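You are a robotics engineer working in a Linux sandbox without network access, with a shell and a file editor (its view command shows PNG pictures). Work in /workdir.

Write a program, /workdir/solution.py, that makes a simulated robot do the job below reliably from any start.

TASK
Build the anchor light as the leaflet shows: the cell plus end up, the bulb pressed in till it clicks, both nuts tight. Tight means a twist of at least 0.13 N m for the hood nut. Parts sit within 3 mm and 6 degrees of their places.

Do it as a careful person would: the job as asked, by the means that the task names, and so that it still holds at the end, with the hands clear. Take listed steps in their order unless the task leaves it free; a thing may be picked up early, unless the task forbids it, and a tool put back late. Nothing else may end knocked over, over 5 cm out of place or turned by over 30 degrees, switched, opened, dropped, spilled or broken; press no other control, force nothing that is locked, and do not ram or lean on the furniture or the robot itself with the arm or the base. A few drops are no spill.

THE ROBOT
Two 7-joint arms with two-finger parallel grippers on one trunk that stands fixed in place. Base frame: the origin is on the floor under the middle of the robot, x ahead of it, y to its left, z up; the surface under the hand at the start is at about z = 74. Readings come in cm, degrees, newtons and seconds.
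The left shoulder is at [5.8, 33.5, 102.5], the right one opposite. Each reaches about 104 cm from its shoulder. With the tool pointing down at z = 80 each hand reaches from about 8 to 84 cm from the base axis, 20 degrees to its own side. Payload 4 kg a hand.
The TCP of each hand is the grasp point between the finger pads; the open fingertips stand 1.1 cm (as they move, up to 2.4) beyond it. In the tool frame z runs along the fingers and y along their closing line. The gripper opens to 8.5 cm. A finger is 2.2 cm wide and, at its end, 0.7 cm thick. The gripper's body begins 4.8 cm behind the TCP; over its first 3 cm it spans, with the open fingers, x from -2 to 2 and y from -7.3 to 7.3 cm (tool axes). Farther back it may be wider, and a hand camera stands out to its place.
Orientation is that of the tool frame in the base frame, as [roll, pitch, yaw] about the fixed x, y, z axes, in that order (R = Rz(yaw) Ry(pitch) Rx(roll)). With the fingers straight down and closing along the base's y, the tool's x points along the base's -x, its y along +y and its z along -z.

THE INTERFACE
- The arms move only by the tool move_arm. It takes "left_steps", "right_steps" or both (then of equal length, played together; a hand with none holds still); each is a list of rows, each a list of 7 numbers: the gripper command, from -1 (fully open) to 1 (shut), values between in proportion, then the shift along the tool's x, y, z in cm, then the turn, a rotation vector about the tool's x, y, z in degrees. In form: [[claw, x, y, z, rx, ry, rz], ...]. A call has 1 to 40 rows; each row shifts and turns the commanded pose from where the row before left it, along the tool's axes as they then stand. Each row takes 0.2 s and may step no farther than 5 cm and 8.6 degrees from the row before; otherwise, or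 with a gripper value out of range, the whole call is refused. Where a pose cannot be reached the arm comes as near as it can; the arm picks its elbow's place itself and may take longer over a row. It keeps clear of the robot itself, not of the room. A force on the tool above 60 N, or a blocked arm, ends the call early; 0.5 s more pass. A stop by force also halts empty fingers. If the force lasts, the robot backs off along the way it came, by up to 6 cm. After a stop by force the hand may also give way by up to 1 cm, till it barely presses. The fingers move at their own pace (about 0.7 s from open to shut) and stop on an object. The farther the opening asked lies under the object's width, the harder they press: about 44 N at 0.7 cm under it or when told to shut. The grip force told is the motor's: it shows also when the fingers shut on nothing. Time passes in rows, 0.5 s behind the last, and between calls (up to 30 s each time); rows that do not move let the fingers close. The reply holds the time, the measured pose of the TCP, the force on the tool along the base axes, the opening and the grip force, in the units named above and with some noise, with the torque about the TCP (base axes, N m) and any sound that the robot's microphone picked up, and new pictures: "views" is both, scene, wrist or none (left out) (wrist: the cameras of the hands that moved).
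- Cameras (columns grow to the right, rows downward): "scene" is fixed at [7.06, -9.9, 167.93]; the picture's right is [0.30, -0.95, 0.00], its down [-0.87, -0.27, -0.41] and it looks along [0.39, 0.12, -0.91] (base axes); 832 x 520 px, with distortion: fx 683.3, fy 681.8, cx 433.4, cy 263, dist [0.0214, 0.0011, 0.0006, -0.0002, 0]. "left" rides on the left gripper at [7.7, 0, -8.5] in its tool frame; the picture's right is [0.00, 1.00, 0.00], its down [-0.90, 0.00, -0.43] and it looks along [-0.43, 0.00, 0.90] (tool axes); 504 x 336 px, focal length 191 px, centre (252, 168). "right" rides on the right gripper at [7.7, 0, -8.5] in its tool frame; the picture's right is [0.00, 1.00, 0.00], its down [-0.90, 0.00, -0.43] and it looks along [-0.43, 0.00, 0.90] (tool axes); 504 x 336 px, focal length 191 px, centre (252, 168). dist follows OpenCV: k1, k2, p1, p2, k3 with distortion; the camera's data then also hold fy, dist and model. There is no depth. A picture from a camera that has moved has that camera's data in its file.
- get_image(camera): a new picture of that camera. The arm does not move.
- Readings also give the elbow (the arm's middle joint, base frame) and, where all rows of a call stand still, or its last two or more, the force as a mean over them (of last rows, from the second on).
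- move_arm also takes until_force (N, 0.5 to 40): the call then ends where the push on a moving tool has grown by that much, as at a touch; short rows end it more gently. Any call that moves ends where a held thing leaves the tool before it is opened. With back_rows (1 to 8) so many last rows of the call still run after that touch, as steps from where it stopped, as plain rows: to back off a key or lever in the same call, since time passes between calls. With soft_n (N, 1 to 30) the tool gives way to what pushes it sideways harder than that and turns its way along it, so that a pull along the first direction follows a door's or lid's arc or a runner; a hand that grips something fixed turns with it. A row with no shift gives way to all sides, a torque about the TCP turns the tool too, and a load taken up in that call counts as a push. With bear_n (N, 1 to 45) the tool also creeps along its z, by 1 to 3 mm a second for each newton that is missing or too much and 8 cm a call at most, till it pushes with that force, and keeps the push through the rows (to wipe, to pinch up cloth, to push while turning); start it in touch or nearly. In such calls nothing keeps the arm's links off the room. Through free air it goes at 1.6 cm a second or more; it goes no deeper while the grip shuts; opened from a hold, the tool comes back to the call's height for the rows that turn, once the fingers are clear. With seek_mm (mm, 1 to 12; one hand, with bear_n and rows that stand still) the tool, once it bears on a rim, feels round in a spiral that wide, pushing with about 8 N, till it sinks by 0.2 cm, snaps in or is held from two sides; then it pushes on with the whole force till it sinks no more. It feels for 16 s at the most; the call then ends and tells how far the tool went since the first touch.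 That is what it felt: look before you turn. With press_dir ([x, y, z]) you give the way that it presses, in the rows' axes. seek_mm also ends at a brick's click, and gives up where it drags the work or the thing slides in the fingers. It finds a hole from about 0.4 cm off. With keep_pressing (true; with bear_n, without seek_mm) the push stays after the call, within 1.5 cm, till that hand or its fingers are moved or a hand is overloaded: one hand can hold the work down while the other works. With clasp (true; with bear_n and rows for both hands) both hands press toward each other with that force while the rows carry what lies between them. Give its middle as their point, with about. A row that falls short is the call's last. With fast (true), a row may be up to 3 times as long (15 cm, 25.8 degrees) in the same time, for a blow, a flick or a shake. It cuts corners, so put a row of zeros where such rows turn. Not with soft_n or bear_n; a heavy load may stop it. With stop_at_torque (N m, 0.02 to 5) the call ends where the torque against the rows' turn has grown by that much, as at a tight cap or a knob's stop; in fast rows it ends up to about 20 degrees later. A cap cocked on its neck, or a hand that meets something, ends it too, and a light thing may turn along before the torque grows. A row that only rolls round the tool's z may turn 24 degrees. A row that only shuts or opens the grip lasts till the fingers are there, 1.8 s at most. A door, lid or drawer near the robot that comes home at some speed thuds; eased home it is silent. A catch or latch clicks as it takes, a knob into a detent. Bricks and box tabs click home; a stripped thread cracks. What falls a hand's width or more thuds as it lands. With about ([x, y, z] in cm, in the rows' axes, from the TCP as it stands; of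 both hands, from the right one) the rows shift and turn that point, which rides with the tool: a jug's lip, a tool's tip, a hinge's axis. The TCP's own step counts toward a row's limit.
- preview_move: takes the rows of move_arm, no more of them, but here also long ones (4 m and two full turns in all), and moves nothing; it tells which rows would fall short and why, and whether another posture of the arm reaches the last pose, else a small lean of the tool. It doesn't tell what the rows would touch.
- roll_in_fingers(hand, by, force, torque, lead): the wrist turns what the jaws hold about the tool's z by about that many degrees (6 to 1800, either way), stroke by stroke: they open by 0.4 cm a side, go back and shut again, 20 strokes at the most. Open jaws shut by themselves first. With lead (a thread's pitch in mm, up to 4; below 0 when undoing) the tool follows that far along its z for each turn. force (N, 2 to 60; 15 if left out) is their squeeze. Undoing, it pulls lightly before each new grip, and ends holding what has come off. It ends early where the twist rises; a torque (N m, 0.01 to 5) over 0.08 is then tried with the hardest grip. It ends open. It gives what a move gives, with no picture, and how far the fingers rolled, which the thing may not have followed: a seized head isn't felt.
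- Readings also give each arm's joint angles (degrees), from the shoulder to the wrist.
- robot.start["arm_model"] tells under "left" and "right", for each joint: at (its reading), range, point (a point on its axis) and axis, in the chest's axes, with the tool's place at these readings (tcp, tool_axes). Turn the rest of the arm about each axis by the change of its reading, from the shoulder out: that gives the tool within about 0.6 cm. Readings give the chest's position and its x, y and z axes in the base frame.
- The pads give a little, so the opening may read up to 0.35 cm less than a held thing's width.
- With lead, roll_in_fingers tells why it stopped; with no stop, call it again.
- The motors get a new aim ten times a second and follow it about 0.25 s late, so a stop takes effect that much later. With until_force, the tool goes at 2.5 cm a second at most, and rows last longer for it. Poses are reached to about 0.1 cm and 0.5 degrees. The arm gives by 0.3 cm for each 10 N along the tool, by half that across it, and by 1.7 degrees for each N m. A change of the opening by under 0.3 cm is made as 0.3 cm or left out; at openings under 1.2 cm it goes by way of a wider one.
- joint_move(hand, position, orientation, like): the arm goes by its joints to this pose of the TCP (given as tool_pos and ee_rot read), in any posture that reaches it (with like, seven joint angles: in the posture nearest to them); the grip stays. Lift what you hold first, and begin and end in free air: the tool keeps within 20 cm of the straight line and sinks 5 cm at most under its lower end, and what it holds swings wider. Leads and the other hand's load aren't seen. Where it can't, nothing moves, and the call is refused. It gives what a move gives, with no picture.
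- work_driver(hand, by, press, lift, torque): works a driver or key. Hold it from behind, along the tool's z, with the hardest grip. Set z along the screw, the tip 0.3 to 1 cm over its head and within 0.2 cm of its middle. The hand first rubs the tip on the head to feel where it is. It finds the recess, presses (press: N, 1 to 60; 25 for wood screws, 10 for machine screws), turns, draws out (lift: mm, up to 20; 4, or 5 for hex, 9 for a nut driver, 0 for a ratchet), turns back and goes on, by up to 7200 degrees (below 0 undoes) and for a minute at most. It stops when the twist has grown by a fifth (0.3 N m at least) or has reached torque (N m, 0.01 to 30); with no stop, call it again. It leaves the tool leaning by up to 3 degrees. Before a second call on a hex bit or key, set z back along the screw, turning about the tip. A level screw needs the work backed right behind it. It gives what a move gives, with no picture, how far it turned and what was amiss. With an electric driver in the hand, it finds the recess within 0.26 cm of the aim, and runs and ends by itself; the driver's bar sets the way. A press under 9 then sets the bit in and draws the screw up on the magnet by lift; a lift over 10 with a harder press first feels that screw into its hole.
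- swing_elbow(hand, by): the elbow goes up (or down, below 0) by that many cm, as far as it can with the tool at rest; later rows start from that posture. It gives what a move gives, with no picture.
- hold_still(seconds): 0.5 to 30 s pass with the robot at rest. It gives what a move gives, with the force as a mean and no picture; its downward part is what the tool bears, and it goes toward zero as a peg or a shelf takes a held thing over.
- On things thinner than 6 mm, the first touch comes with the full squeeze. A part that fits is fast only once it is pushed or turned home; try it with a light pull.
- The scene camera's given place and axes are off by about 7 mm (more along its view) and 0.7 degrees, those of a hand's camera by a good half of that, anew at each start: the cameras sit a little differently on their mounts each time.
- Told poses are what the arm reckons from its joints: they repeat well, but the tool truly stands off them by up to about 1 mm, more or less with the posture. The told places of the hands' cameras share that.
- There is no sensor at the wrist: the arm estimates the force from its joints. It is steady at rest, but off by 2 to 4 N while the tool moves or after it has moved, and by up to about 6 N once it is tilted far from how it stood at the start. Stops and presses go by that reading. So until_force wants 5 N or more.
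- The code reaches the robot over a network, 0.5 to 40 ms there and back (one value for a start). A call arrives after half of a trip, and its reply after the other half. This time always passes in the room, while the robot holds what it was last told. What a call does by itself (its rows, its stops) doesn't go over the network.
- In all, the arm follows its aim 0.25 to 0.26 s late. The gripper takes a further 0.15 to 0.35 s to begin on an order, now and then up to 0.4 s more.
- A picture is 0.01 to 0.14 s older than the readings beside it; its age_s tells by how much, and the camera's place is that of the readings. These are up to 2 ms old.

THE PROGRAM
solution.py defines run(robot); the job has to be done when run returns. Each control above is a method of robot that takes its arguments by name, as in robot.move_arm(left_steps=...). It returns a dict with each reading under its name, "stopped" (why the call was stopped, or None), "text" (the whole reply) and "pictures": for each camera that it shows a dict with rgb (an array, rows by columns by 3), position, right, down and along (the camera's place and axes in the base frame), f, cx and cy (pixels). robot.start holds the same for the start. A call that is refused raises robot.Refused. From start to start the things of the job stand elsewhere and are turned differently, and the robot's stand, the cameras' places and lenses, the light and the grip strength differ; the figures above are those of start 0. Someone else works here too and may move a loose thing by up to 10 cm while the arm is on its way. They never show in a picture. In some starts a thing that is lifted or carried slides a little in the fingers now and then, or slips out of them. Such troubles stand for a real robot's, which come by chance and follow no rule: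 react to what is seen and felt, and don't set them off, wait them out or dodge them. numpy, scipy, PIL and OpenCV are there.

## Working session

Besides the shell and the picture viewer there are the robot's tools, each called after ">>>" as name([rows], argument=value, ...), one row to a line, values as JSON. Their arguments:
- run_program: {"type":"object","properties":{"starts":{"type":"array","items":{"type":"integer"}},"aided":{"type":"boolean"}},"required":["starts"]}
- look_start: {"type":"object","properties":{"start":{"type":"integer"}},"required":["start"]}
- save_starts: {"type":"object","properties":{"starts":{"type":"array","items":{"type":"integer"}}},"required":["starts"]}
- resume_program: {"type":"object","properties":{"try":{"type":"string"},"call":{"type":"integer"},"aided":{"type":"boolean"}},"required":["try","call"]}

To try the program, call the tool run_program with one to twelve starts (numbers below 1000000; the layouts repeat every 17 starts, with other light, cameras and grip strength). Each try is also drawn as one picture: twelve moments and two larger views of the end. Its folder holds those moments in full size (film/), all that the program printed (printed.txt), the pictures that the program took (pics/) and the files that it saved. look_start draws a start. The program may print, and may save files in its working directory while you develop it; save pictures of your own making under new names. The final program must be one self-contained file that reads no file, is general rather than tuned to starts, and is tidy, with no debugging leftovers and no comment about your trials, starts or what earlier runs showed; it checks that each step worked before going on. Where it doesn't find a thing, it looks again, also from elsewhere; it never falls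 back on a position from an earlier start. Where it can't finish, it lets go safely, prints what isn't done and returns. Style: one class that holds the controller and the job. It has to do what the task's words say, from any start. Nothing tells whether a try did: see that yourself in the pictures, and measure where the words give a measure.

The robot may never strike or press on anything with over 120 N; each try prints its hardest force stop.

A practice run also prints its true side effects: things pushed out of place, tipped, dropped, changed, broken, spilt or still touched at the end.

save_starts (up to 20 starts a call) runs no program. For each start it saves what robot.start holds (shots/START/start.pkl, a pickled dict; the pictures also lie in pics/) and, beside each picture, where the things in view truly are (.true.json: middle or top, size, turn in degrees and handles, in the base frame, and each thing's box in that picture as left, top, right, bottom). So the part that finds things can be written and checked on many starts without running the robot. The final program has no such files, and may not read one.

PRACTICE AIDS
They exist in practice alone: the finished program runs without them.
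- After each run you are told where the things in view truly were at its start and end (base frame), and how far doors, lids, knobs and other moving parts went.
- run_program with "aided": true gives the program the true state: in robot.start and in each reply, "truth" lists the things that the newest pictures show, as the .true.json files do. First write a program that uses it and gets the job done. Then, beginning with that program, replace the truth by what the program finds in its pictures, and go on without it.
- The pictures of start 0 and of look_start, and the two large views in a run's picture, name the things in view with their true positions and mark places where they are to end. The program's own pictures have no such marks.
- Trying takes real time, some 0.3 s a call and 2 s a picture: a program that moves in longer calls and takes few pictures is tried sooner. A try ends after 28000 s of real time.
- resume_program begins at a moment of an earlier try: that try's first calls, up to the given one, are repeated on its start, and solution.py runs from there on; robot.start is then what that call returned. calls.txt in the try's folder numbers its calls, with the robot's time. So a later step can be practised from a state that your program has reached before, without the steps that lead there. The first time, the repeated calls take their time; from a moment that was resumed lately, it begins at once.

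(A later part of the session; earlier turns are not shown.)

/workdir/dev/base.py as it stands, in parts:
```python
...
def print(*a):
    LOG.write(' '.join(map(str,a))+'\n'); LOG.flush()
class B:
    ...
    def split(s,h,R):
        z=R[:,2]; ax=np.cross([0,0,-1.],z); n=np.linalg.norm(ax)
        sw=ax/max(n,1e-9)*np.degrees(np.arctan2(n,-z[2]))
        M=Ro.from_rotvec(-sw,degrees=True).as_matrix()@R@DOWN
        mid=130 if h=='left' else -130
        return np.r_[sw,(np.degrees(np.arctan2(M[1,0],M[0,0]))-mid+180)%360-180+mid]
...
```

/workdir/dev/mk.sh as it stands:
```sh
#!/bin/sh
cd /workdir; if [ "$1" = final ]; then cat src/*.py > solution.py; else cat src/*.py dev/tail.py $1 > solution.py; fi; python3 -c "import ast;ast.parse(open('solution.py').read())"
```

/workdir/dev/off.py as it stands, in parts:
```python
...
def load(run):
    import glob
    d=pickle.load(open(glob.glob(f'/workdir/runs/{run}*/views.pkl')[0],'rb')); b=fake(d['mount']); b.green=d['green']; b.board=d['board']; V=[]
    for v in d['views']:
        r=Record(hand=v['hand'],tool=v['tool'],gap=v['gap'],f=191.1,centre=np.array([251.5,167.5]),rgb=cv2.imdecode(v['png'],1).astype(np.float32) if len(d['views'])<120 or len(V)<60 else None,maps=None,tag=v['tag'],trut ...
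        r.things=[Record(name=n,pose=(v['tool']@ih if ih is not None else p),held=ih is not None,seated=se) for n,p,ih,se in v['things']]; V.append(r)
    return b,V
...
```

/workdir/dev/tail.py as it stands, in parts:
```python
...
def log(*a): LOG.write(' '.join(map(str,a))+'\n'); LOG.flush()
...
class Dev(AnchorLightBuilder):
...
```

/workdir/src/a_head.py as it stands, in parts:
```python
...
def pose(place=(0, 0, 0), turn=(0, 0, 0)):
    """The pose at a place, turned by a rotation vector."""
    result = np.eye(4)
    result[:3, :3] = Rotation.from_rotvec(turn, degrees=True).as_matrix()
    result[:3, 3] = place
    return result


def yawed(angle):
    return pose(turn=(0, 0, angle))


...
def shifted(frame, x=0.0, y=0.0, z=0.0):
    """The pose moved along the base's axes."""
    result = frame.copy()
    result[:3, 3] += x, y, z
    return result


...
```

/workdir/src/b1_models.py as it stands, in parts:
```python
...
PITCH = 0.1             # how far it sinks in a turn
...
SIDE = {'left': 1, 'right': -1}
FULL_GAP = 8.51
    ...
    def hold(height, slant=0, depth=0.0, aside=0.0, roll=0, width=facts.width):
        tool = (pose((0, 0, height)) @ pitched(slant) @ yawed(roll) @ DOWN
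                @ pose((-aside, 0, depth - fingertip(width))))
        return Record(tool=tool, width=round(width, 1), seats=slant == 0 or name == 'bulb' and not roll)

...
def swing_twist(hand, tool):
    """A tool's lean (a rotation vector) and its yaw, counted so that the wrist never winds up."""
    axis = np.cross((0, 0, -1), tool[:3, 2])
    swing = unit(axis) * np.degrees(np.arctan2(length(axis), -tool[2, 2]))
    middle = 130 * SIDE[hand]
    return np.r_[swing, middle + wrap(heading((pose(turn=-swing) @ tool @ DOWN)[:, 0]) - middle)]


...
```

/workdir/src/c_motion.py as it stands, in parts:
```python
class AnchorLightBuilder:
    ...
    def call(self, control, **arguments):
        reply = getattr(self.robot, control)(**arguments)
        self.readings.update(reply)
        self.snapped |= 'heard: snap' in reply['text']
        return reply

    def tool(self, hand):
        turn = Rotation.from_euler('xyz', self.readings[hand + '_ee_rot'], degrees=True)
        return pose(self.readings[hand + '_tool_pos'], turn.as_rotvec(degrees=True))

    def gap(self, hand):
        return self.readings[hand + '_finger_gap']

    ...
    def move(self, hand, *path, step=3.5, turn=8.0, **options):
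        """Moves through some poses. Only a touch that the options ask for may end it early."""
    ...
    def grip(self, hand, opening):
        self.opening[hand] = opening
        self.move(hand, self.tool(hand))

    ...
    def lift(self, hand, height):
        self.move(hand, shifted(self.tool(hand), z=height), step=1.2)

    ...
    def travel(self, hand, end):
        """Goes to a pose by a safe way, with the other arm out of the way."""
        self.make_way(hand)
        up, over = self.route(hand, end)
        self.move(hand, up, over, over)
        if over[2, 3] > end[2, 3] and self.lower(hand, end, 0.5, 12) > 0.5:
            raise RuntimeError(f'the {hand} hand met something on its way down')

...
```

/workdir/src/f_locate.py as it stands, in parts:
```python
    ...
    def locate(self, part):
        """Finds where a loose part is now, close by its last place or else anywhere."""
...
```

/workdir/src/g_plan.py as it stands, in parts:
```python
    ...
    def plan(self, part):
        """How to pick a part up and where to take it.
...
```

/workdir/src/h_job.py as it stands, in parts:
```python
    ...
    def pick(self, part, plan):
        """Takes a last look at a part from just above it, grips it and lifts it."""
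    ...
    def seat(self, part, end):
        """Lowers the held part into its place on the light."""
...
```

```bash
cd /workdir && cut -c1-330 runs/013_start4/log.txt | head -50; grep -n "roll_in" runs/012_start4/calls.txt; grep -n -i -A3 "roll" runs/012_start4/log.txt | cut -c1-700 | tail -40; grep -n "roll_in" -B6 -A6 runs/012_start4/solution.py
```

```text
   truth hood nut [52.0, -15.5, 75.9] -31.0 0 [74.9, 76.9]
   truth hood nut [46.5, -4.2, 89.7] -64.0 0 [88.7, 90.7]
grip 0 r p [46.59 -4.15 92.26] F [-1.1, 1.8, 0.4] Tz 0.13 g 1.95 37.5 t 340.1 [ 47  33  20  86 -13  64 -67]
still {} r p [46.59 -4.15 92.26] F [-1.1, 1.8, 0.4] Tz 0.1 g 1.95 36.4 t 341.4 [ 47  33  20  86 -13  64 -67]
turn 0.1 r p [46.59 -4.15 92.26] F [-0.1, -0.4, -0.3] Tz 0.03 g 1.95 37.1 t 342.4 [ 47  33  20  86 -13  64 -67] stopped in row 3 (right hand): the torque grew by the amount asked; the commanded pose is now the measured one
still {} r p [46.59 -4.15 92.26] F [-0.2, -0.4, 0.0] Tz 0.03 g 1.91 37.0 t 343.8 [ 47  33  20  86 -13  64 -67]
   dT -0.07 dyaw -0.29999999999999716
grip 3 r p [46.59 -4.15 92.26] F [0.1, -0.6, -0.3] Tz 0.14 g 3.04 0.1 t 344.9 [ 47  33  20  86 -13  64 -67]
   truth hood nut [52.0, -15.5, 75.9] -31.0 0 [74.9, 76.9]
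   truth hood nut [46.5, -4.2, 89.7] -65.0 0 [88.7, 90.7]
grip 0 r p [46.59 -4.15 92.26] F [0.1, -0.5, -0.1] Tz 0.13 g 1.91 36.8 t 347.3 [ 47  33  20  86 -13  64 -67]
still {} r p [46.59 -4.15 92.26] F [0.1, -0.5, -0.2] Tz 0.15 g 1.91 36.6 t 348.6 [ 47  33  20  86 -13  64 -67]
turn 0.15 r p [46.58 -4.15 92.26] F [0.7, -0.4, 1.1] Tz 0.04 g 1.95 37.2 t 349.6 [ 47  33  20  86 -13  64 -68] stopped in row 3 (right hand): the torque grew by the amount asked; the commanded pose is now the measured one
still {} r p [46.58 -4.15 92.26] F [0.5, -0.5, 1.1] Tz 0.08 g 1.95 37.3 t 351.0 [ 47  33  20  86 -13  64 -68]
   dT -0.06999999999999999 dyaw -0.7999999999999972
grip 3 r p [46.58 -4.15 92.27] F [0.5, -0.4, 0.9] Tz 0.08 g 3.04 0.1 t 352.1 [ 47  33  20  86 -13  64 -68]
   truth hood nut [52.0, -15.5, 75.9] -31.0 0 [74.9, 76.9]
   truth hood nut [46.5, -4.2, 89.7] -65.0 0 [88.7, 90.7]
grip 0 r p [46.58 -4.15 92.27] F [0.6, -0.4, 1.1] Tz 0.09 g 1.95 36.9 t 354.3 [ 47  33  20  86 -13  64 -68]
still {} r p [46.58 -4.15 92.27] F [0.4, -0.5, 1.4] Tz 0.07 g 1.95 37.0 t 355.6 [ 47  33  20  86 -13  64 -68]
turn 0.2 r p [46.57 -4.14 92.27] F [0.8, 1.1, 0.7] Tz 0.04 g 1.95 36.5 t 356.6 [ 47  33  20  86 -13  64 -68] stopped in row 3 (right hand): the torque grew by the amount asked; the commanded pose is now the measured one
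still {} r p [46.57 -4.14 92.27] F [1.0, 1.1, 0.7] Tz 0.07 g 1.95 36.6 t 357.9 [ 47  33  20  86 -13  64 -68]
   dT 0.0 dyaw -0.5
grip 3 r p [46.57 -4.14 92.27] F [0.9, 0.9, 0.7] Tz 0.09 g 3.04 0.1 t 359.1 [ 47  33  20  86 -13  64 -68]
   truth hood nut [52.0, -15.5, 75.9] -31.0 0 [74.9, 76.9]
   truth hood nut [46.5, -4.2, 89.7] -65.0 0 [88.7, 90.7]
grip 0 r p [46.57 -4.14 92.27] F [0.9, 1.1, 0.9] Tz 0.09 g 1.95 36.8 t 361.2 [ 47  33  20  86 -13  64 -68]
still {} r p [46.57 -4.14 92.27] F [0.9, 1.1, 0.6] Tz 0.09 g 1.95 36.8 t 362.6 [ 47  33  20  86 -13  64 -68]
turn 0.25 r p [46.57 -4.14 92.27] F [0.5, 1.8, -0.6] Tz 0.05 g 1.95 36.8 t 363.6 [ 47  33  20  86 -13  64 -68] stopped in row 3 (right hand): the torque grew by the amount asked; the commanded pose is now the measured one
still {} r p [46.57 -4.14 92.27] F [0.4, 1.8, -0.6] Tz 0.11 g 1.95 36.7 t 364.9 [ 47  33  20  86 -13  64 -68]
   dT 0.020000000000000004 dyaw -0.3999999999999986
grip 3 r p [46.57 -4.14 92.28] F [0.3, 1.9, -0.5] Tz 0.1 g 2.96 0.1 t 366.1 [ 47  33  20  86 -13  64 -68]
   truth hood nut [52.0, -15.5, 75.9] -31.0 0 [74.9, 76.9]
   truth hood nut [46.5, -4.2, 89.7] -65.0 0 [88.7, 90.7]
grip 0 r p [46.57 -4.14 92.27] F [0.3, 1.6, -0.4] Tz 0.14 g 1.95 36.2 t 368.3 [ 47  33  20  86 -13  64 -68]
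still {} r p [46.57 -4.14 92.28] F [0.3, 1.8, -0.6] Tz 0.13 g 1.95 36.7 t 369.6 [ 47  33  20  86 -13  64 -68]
turn 0.3 r p [46.56 -4.14 92.27] F [-0.7, -0.3, -0.1] Tz 0.06 g 1.95 36.8 t 370.6 [ 48  33  20  86 -13  64 -69] stopped in row 3 (right hand): the torque grew by the amount asked; the commanded pose is now the measured one
still {} r p [46.56 -4.14 92.27] F [-0.6, -0.3, 0.0] Tz 0.08 g 1.95 36.8 t 371.9 [ 48  33  20  86 -13  64 -69]
   dT -0.05 dyaw -0.29999999999999716
grip 3 r p [46.56 -4.14 92.28] F [-0.7, -0.2, 0.1] Tz 0.12 g 2.96 0.0 t 373.1 [ 48  33  20  86 -13  64 -69]
   truth hood nut [52.0, -15.5, 75.9] -31.0 0 [74.9, 76.9]
   truth hood nut [46.5, -4.2, 89.7] -65.0 0 [88.7, 90.7]
grip 0 r p [46.56 -4.14 92.28] F [-0.9, -0.2, 0.4] Tz 0.15 g 1.95 37.0 t 375.3 [ 48  33  20  86 -13  64 -68]
still {} r p [46.56 -4.14 92.28] F [-0.9, -0.4, 0.2] Tz 0.15 g 1.95 36.9 t 376.6 [ 48  33  20  86 -13  64 -68]
turn 0.4 r p [46.56 -4.14 92.28] F [-0.1, 0.6, 0.3] Tz 0.2 g 1.95 36.6 t 378.2 [ 48  33  21  87 -13  64 -70] stopped in row 4 (right hand): the torque grew by the amount asked; the commanded pose is now the measured one
still {} r p [46.56 -4.14 92.28] F [0.1, 0.4, 0.2] Tz 0.23 g 1.95 36.6 t 379.5 [ 48  33  21  87 -13  64 -70]
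   dT 0.08000000000000002 dyaw -1.8000000000000043
grip 3 r p [46.56 -4.14 92.28] F [-0.1, 0.6, 0.2] Tz 0.11 g 2.96 0.0 t 380.6 [ 48  33  21  87 -13  64 -70]
   truth hood nut [52.0, -15.5, 75.9] -31.0 0 [74.9, 76.9]
   truth hood nut [46.5, -4.2, 89.7] -65.0 0 [88.7, 90.7]
99:99 163.9 s roll_in_fingers
102:102 196.4 s roll_in_fingers
105:105 229.4 s roll_in_fingers
108:108 262.1 s roll_in_fingers
111:111 295.2 s roll_in_fingers
114:114 336.6 s roll_in_fingers
37:roll r p [46.54 -4.02 92.47] F [0.1, 1.2, 0.9] Tz 0.06 g 2.96 0.2 t 163.9 [  54   33   30   87  -17   64 -111] fingers rolled: 360.0 strokes: 3
38-   truth hood nut [52.0, -15.5, 75.9] -31.0 0 [74.9, 76.9]
39-   truth hood nut [46.6, -4.1, 90.2] -67.0 0 [89.2, 91.2]
40:roll r p [46.59 -4.15 92.45] F [-1.5, 0.8, 0.3] Tz 0.09 g 2.96 0.1 t 196.4 [  54   34   30   87  -18   64 -111] fingers rolled: 360.0 strokes: 3
41-   truth hood nut [52.0, -15.5, 75.9] -31.0 0 [74.9, 76.9]
42-   truth hood nut [46.6, -4.1, 90.1] -67.0 0 [89.1, 91.1]
43:roll r p [46.59 -4.12 92.36] F [0.1, 0.5, -0.5] Tz 0.05 g 2.96 0.1 t 229.4 [  54   34   30   87  -18   64 -111] fingers rolled: 360.0 strokes: 3
44-   truth hood nut [52.0, -15.5, 75.9] -31.0 0 [74.9, 76.9]
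45-   truth hood nut [46.6, -4.1, 90.0] -67.0 0 [89.0, 91.0]
46:roll r p [46.58 -4.18 92.38] F [-1.0, -0.1, 0.9] Tz 0.1 g 2.96 0.1 t 262.1 [  53   34   30   86  -18   65 -111] fingers rolled: 360.0 strokes: 3
47-   truth hood nut [52.0, -15.5, 75.9] -31.0 0 [74.9, 76.9]
48-   truth hood nut [46.5, -4.1, 89.9] -68.0 0 [88.9, 90.9]
49:roll r p [46.58 -4.2  92.31] F [-0.8, 1.2, 0.2] Tz 0.09 g 2.96 0.1 t 295.2 [  53   34   30   86  -18   66 -110] fingers rolled: 360.0 strokes: 3
50-   truth hood nut [52.0, -15.5, 75.9] -31.0 0 [74.9, 76.9]
51-   truth hood nut [46.5, -4.2, 89.8] -68.0 0 [88.8, 90.8]
52:roll r p [46.59 -4.16 92.26] F [-1.0, 1.7, 0.3] Tz 0.12 g 2.96 0.1 t 336.6 [ 47  33  20  86 -13  64 -67] fingers rolled: 335.0 strokes: 4 stopped: the twist at the wrist rose to the torque asked for
53-   truth hood nut [52.0, -15.5, 75.9] -31.0 0 [74.9, 76.9]
54-   truth hood nut [46.5, -4.2, 89.7] -64.0 0 [88.7, 90.7]
105-    b.go(R,C+[0,0,97],Y(-90),step=2); b.go(R,C+[0,0,95]); b.pic(R,'hoodover',['hood'])
106-    b.go(R,C+[0,0,91],step=.3,until_force=6); b.pic(R,'hoodin',['hood']); b.grip(R,4); b.up(R,4); b.pic(R,'hooddone',['hood','lens'])
107-    pick(b,R,'nut',78.15,lambda y,k:-90,4.5,0,[47,-19])
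108-    b.go(R,C+[0,-4.1,97],step=2); b.go(R,C+[0,-4.1,94]); b.pic(R,'nutover',['nut'])
109-    b.go(R,C+[0,-4.1,91.5],step=.2,until_force=5); b.pic(R,'nuton',['nut'])
110-    for i in range(12):
111:        r=b.take(robot.roll_in_fingers(hand=R,by=360,torque=.18,lead=1.0)); b.say(R,'roll',r); b.pic(R,'rolled',['nut'])
112-        if 'tight' in r['text'] or 'nothing' in r['text'] or 'twist' in r['text']: break
```

```bash
cd /workdir && cut -c1-230 runs/013_start4/log.txt | tail -18; python3 - <<'E'
import pickle,glob
d=pickle.load(open('/workdir/runs/018_start21/views.pkl','rb'))
v=d['views'][35]; print(v['tag'],v['time'],[(n,se) for n,p,ih,se in v['things']])
for i in (35,39,40,44):
  for t in d['views'][i]['truth']:
    if t['name'].split()[-1] in('nut','hood','lens','deck'): print(i,t)
E
```

```text
   truth hood nut [52.0, -15.5, 75.9] -31.0 0 [74.9, 76.9]
   truth hood nut [46.5, -4.2, 89.7] -65.0 0 [88.7, 90.7]
grip 0 r p [46.55 -4.14 92.28] F [0.0, 0.5, 0.5] Tz 0.17 g 1.95 36.7 t 383.0 [ 48  33  21  87 -13  64 -70]
still {} r p [46.55 -4.14 92.28] F [0.0, 0.4, 0.2] Tz 0.24 g 1.95 36.8 t 384.4 [ 48  33  21  87 -13  64 -70]
turn 0.5 r p [46.57 -4.13 92.27] F [0.8, 0.0, 1.4] Tz 0.09 g 2.04 36.7 t 391.7 [ 52  34  28  87 -18  64 -96]
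still {} r p [46.57 -4.13 92.27] F [0.8, 0.0, 1.4] Tz 0.05 g 2.04 37.0 t 393.0 [ 52  34  28  87 -18  64 -96]
   dT -0.19 dyaw -29.9
grip 3 r p [46.58 -4.12 92.27] F [1.0, 1.2, 0.3] Tz 0.0 g 3.04 0.0 t 394.1 [ 52  34  28  87 -18  64 -96]
   truth hood nut [52.0, -15.5, 75.9] -31.0 0 [74.9, 76.9]
   truth hood nut [46.5, -4.1, 89.7] -65.0 0 [88.7, 90.7]
grip 0 r p [46.57 -4.12 92.28] F [0.8, 1.2, 0.5] Tz -0.01 g 2.04 36.9 t 396.6 [ 52  34  28  87 -18  64 -96]
still {} r p [46.58 -4.12 92.28] F [0.9, 1.1, 0.5] Tz 0.0 g 2.04 36.8 t 397.9 [ 52  34  28  87 -18  64 -96]
turn 0.7 r p [46.58 -4.11 92.27] F [0.8, 0.3, -1.2] Tz 0.38 g 2.08 36.6 t 406.0 [  56   35   35   87  -22   66 -122]
still {} r p [46.58 -4.11 92.27] F [0.1, -0.1, -1.0] Tz 0.36 g 2.08 36.9 t 407.3 [  56   35   35   87  -22   66 -122]
   dT 0.36 dyaw -29.60000000000001
grip 3 r p [46.58 -4.11 92.28] F [0.4, 0.4, -1.2] Tz 0.07 g 2.96 0.0 t 408.5 [  56   35   36   87  -22   66 -123]
   truth hood nut [52.0, -15.5, 75.9] -31.0 0 [74.9, 76.9]
   truth hood nut [46.5, -4.1, 89.7] -66.0 0 [88.7, 90.7]
confirm 323.4 [('fixtures', False), ('base', True), ('deck', True), ('hood', False), ('lens', True), ('cell', True), ('bulb', True), ('nut', False), ('nut', False)]
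35 {'name': 'lamp deck', 'centre': [46.5, -0.1, 81.9], 'size': [10.0, 6.9, 4.0], 'yaw': -90.0, 'tilt': 0, 'foot_top_z': [79.9, 83.9]}
35 {'name': 'ribbed lens', 'centre': [46.5, -0.1, 85.2], 'size': [5.6, 5.6, 6.2], 'yaw': -30.0, 'tilt': 0, 'foot_top_z': [82.1, 88.3]}
35 {'name': 'lamp hood', 'centre': [46.5, -0.1, 89.6], 'size': [10.0, 6.9, 3.6], 'yaw': 91.0, 'tilt': 0, 'foot_top_z': [87.8, 91.4]}
35 {'name': 'hood nut', 'centre': [52.0, -15.5, 75.9], 'size': [2.1, 2.1, 2.0], 'yaw': -31.0, 'tilt': 0, 'foot_top_z': [74.9, 76.9]}
35 {'name': 'hood nut', 'centre': [47.4, -19.1, 75.9], 'size': [2.1, 2.1, 2.0], 'yaw': -77.0, 'tilt': 0, 'foot_top_z': [74.9, 76.9]}
39 {'name': 'lamp deck', 'centre': [46.5, -0.1, 81.9], 'size': [10.0, 6.9, 4.0], 'yaw': -90.0, 'tilt': 0, 'foot_top_z': [79.9, 83.9]}
39 {'name': 'ribbed lens', 'centre': [46.5, -0.1, 85.2], 'size': [5.6, 5.6, 6.2], 'yaw': -30.0, 'tilt': 0, 'foot_top_z': [82.1, 88.3]}
39 {'name': 'lamp hood', 'centre': [46.5, -0.1, 89.6], 'size': [10.0, 6.9, 3.6], 'yaw': 91.0, 'tilt': 0, 'foot_top_z': [87.8, 91.4]}
39 {'name': 'hood nut', 'centre': [52.0, -15.5, 75.9], 'size': [2.1, 2.1, 2.0], 'yaw': -31.0, 'tilt': 0, 'foot_top_z': [74.9, 76.9]}
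39 {'name': 'hood nut', 'centre': [46.6, -4.2, 92.4], 'size': [2.1, 2.1, 2.0], 'yaw': 3.0, 'tilt': 0, 'foot_top_z': [91.4, 93.4]}
40 {'name': 'lamp deck', 'centre': [46.5, -0.1, 81.9], 'size': [10.0, 6.9, 4.0], 'yaw': -90.0, 'tilt': 0, 'foot_top_z': [79.9, 83.9]}
40 {'name': 'ribbed lens', 'centre': [46.6, -0.1, 85.2], 'size': [5.6, 5.6, 6.2], 'yaw': -30.0, 'tilt': 0, 'foot_top_z': [82.1, 88.3]}
40 {'name': 'lamp hood', 'centre': [46.6, -0.2, 90.0], 'size': [10.0, 6.9, 3.6], 'yaw': 90.0, 'tilt': 8, 'foot_top_z': [87.5, 92.5]}
40 {'name': 'hood nut', 'centre': [52.0, -15.5, 75.9], 'size': [2.1, 2.1, 2.0], 'yaw': -31.0, 'tilt': 0, 'foot_top_z': [74.9, 76.9]}
40 {'name': 'hood nut', 'centre': [46.6, -4.1, 89.6], 'size': [2.1, 2.1, 2.0], 'yaw': 107.0, 'tilt': 0, 'foot_top_z': [88.6, 90.6]}
44 {'name': 'lamp deck', 'centre': [46.5, -0.1, 81.9], 'size': [10.0, 6.9, 4.0], 'yaw': -90.0, 'tilt': 0, 'foot_top_z': [79.9, 83.9]}
44 {'name': 'ribbed lens', 'centre': [46.6, -0.1, 85.2], 'size': [5.6, 5.6, 6.2], 'yaw': -30.0, 'tilt': 0, 'foot_top_z': [82.1, 88.3]}
44 {'name': 'lamp hood', 'centre': [46.6, -0.2, 90.0], 'size': [10.0, 6.9, 3.6], 'yaw': 90.0, 'tilt': 8, 'foot_top_z': [87.5, 92.5]}
44 {'name': 'hood nut', 'centre': [46.6, 3.9, 92.4], 'size': [2.1, 2.1, 2.0], 'yaw': 74.0, 'tilt': 1, 'foot_top_z': [91.4, 93.5]}
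44 {'name': 'hood nut', 'centre': [46.6, -4.1, 89.6], 'size': [2.1, 2.1, 2.0], 'yaw': 107.0, 'tilt': 0, 'foot_top_z': [88.6, 90.6]}
```

```bash
cd /workdir && cat > dev/state.py <<'E'
"""usage: state.py run view -> prints code that defines resumed(robot) -> Dev with the state at that view"""
import sys,pickle,glob,base64
d=pickle.load(open(glob.glob(f'/workdir/runs/{sys.argv[1]}*/views.pkl')[0],'rb')); v=d['views'][int(sys.argv[2])]
s=dict(mount=d['mount'],green=d['green'],board=d['board'],things=v['things'])
print(f'''
import base64
def resumed(robot,seated=()):
    s=pickle.loads(base64.b64decode({base64.b64encode(pickle.dumps(s))!r}))
    b=Dev.__new__(Dev); b.robot=robot; b.readings=dict(robot.start); b.snapped=False; b.held=None
    b.call('hold_still',seconds=0.5); b.opening={{h:b.gap(h) for h in SIDE}}
    b.mount,b.green,b.board=s['mount'],s['green'],s['board']
    b.things=[Record(name=n,pose=p) for n,p,ih,se in s['things']]
    b.light=[t for t,(n,p,ih,se) in zip(b.things,s['things']) if se or n in seated]
    return b
''')
E
python3 dev/state.py 018_start21 35 > /tmp/x.py
cat >> /tmp/x.py <<'E'
def claw(o): return float(np.clip(1-2*o/FULL_GAP,-1,1))
def show(b,h,tag):
    r=b.robot.get_image(camera=h); out=[]
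    for t in r['truth']:
        if t['name'].split()[-1] in('nut','hood','base') and t['centre'][2]>80: out.append(f"{t['name'][-4:]} {t['centre']} y{t['yaw']:.0f} t{t['tilt']}")
    log(tag,'yaw %.0f'%swing_twist(h,b.tool(h))[3],'|',' ; '.join(out))
def rd(b,h): return f"p {b.tool(h)[:3,3]} yaw {swing_twist(h,b.tool(h))[3]:.1f} F {b.readings[h+'_force']} T {b.readings[h+'_torque']} g {b.gap(h)} {b.readings[h+'_gripper_force']} t {b.readings['time']} j7 {b.readings[h+'_joint angles'][6]}"
def strokes(b,nut,count,**k):
    h=nut.hand; rows=[]
    b.move(h,*[nut.pose@nut.hold.tool]*2)
    for o,w in((1.25,1),(2.7,-1)): rows+=[[claw(o),0,0,0,0,0,t*w] for t in(0,22.5,22.5,22.5,22.5,0)]
    r=b.call('move_arm',**{h+'_steps':rows*count},**k); b.opening[h]=2.7
    if r['stopped']: b.grip(h,2.7)
    nut.pose=shifted(nut.pose,z=-count*PITCH/4); log('  after',rd(b,h),r['stopped']); show(b,h,'strokes')
def slow(b,nut,angle,turn,**k):
    h=nut.hand
    b.move(h,*[nut.pose@nut.hold.tool]*2); b.grip(h,0); log('  grip',rd(b,h))
    r=b.move(h,b.tool(h)@yawed(angle),turn=turn,**k); log('  turn',rd(b,h),(r['stopped'] or '')[:30])
    b.grip(h,2.7); log('  open',rd(b,h)); show(b,h,'slow')
STROKE=90
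def run(robot):
  try:
    b=resumed(robot,('hood',)); nuts=[t for t in b.things if t.name=='nut']
    for i,nut in enumerate(nuts):
        b.locate(nut); plan=b.plan(nut); b.pick(nut,plan); b.seat(nut,plan.end); b.held=None; h=nut.hand
        show(b,h,'seated')
        for j in range(6): strokes(b,nut,3,**({'stop_at_torque':.35} if (i+j)%2 else {}))
        b.light.append(nut)
        if i==0: b.lift(h,5)
    for j in range(9): slow(b,nut,90,8,stop_at_torque=.3)
    b.lift(h,5); nut=nuts[0]; h=nut.hand; b.opening[h]=2.7
    b.travel(h,nut.pose@nut.hold.tool)
    b.move(h,nut.pose@nut.hold.tool@yawed(45))
    for j in range(2):
        r=b.call('roll_in_fingers',hand=h,by=30,torque=.2,lead=1.0); log('  roll',rd(b,h),r['text'].splitlines()[-3:]); show(b,h,'roll'); b.opening[h]=b.gap(h)
        b.move(h,nut.pose@nut.hold.tool@yawed(45))
    for j in range(8): slow(b,nut,90,8,stop_at_torque=.3)
    b.lift(h,5); show(b,h,'end')
  finally:
    log('END',NC)
E
dev/mk.sh /tmp/x.py
```

```text
(no output)
```

>>> resume_program(try="018_start21", call=190, aided=true)

```text
start 21: the program ran to its end; ended at 702 s after 196 calls; force stops 0; side effects: none; picture: runs/019_start21/film.png
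truly, at the start (base frame, cm): blue cell middle [32.0, -7.0, 77.9], turned -24.0 degrees; lamp deck middle [48.4, 14.8, 76.9], turned -17.0 degrees; ribbed lens middle [57.7, 4.2, 78.0], turned -10.0 degrees; lamp hood middle [34.4, 7.6, 76.7], turned 106.0 degrees; yellow bulb middle [59.4, 21.1, 75.8], turned -78.0 degrees; hood nut middle [52.0, -15.5, 75.9], turned -31.0 degrees; hood nut middle [47.4, -19.1, 75.9], turned -77.0 degrees; anchor light leaflet middle [74.2, 10.6, 87.3], turned -93.0 degrees; anchor light base middle [46.5, 0.0, 82.4], turned -90.0 degrees; anchor light kit board middle [46.5, 0.0, 74.8], turned -90.0 degrees
truly, at the end (base frame, cm): blue cell middle [46.5, 0.0, 78.4], turned -32.0 degrees; lamp deck middle [46.4, 0.0, 81.9], turned -91.0 degrees; ribbed lens middle [46.1, -0.1, 85.3], turned -30.0 degrees; lamp hood middle [45.7, -0.2, 89.7], turned 100.0 degrees; yellow bulb middle [46.4, 0.0, 84.5], turned -180.0 degrees; hood nut middle [46.6, 4.1, 89.9], turned 163.0 degrees; hood nut middle [46.5, -4.1, 89.8], turned -44.0 degrees; anchor light base middle [46.5, 0.0, 82.4], turned -91.0 degrees; anchor light kit board middle [46.5, 0.0, 74.8], turned -90.0 degrees; anchor light leaflet middle [74.2, 10.6, 87.3], turned -93.0 degrees
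```

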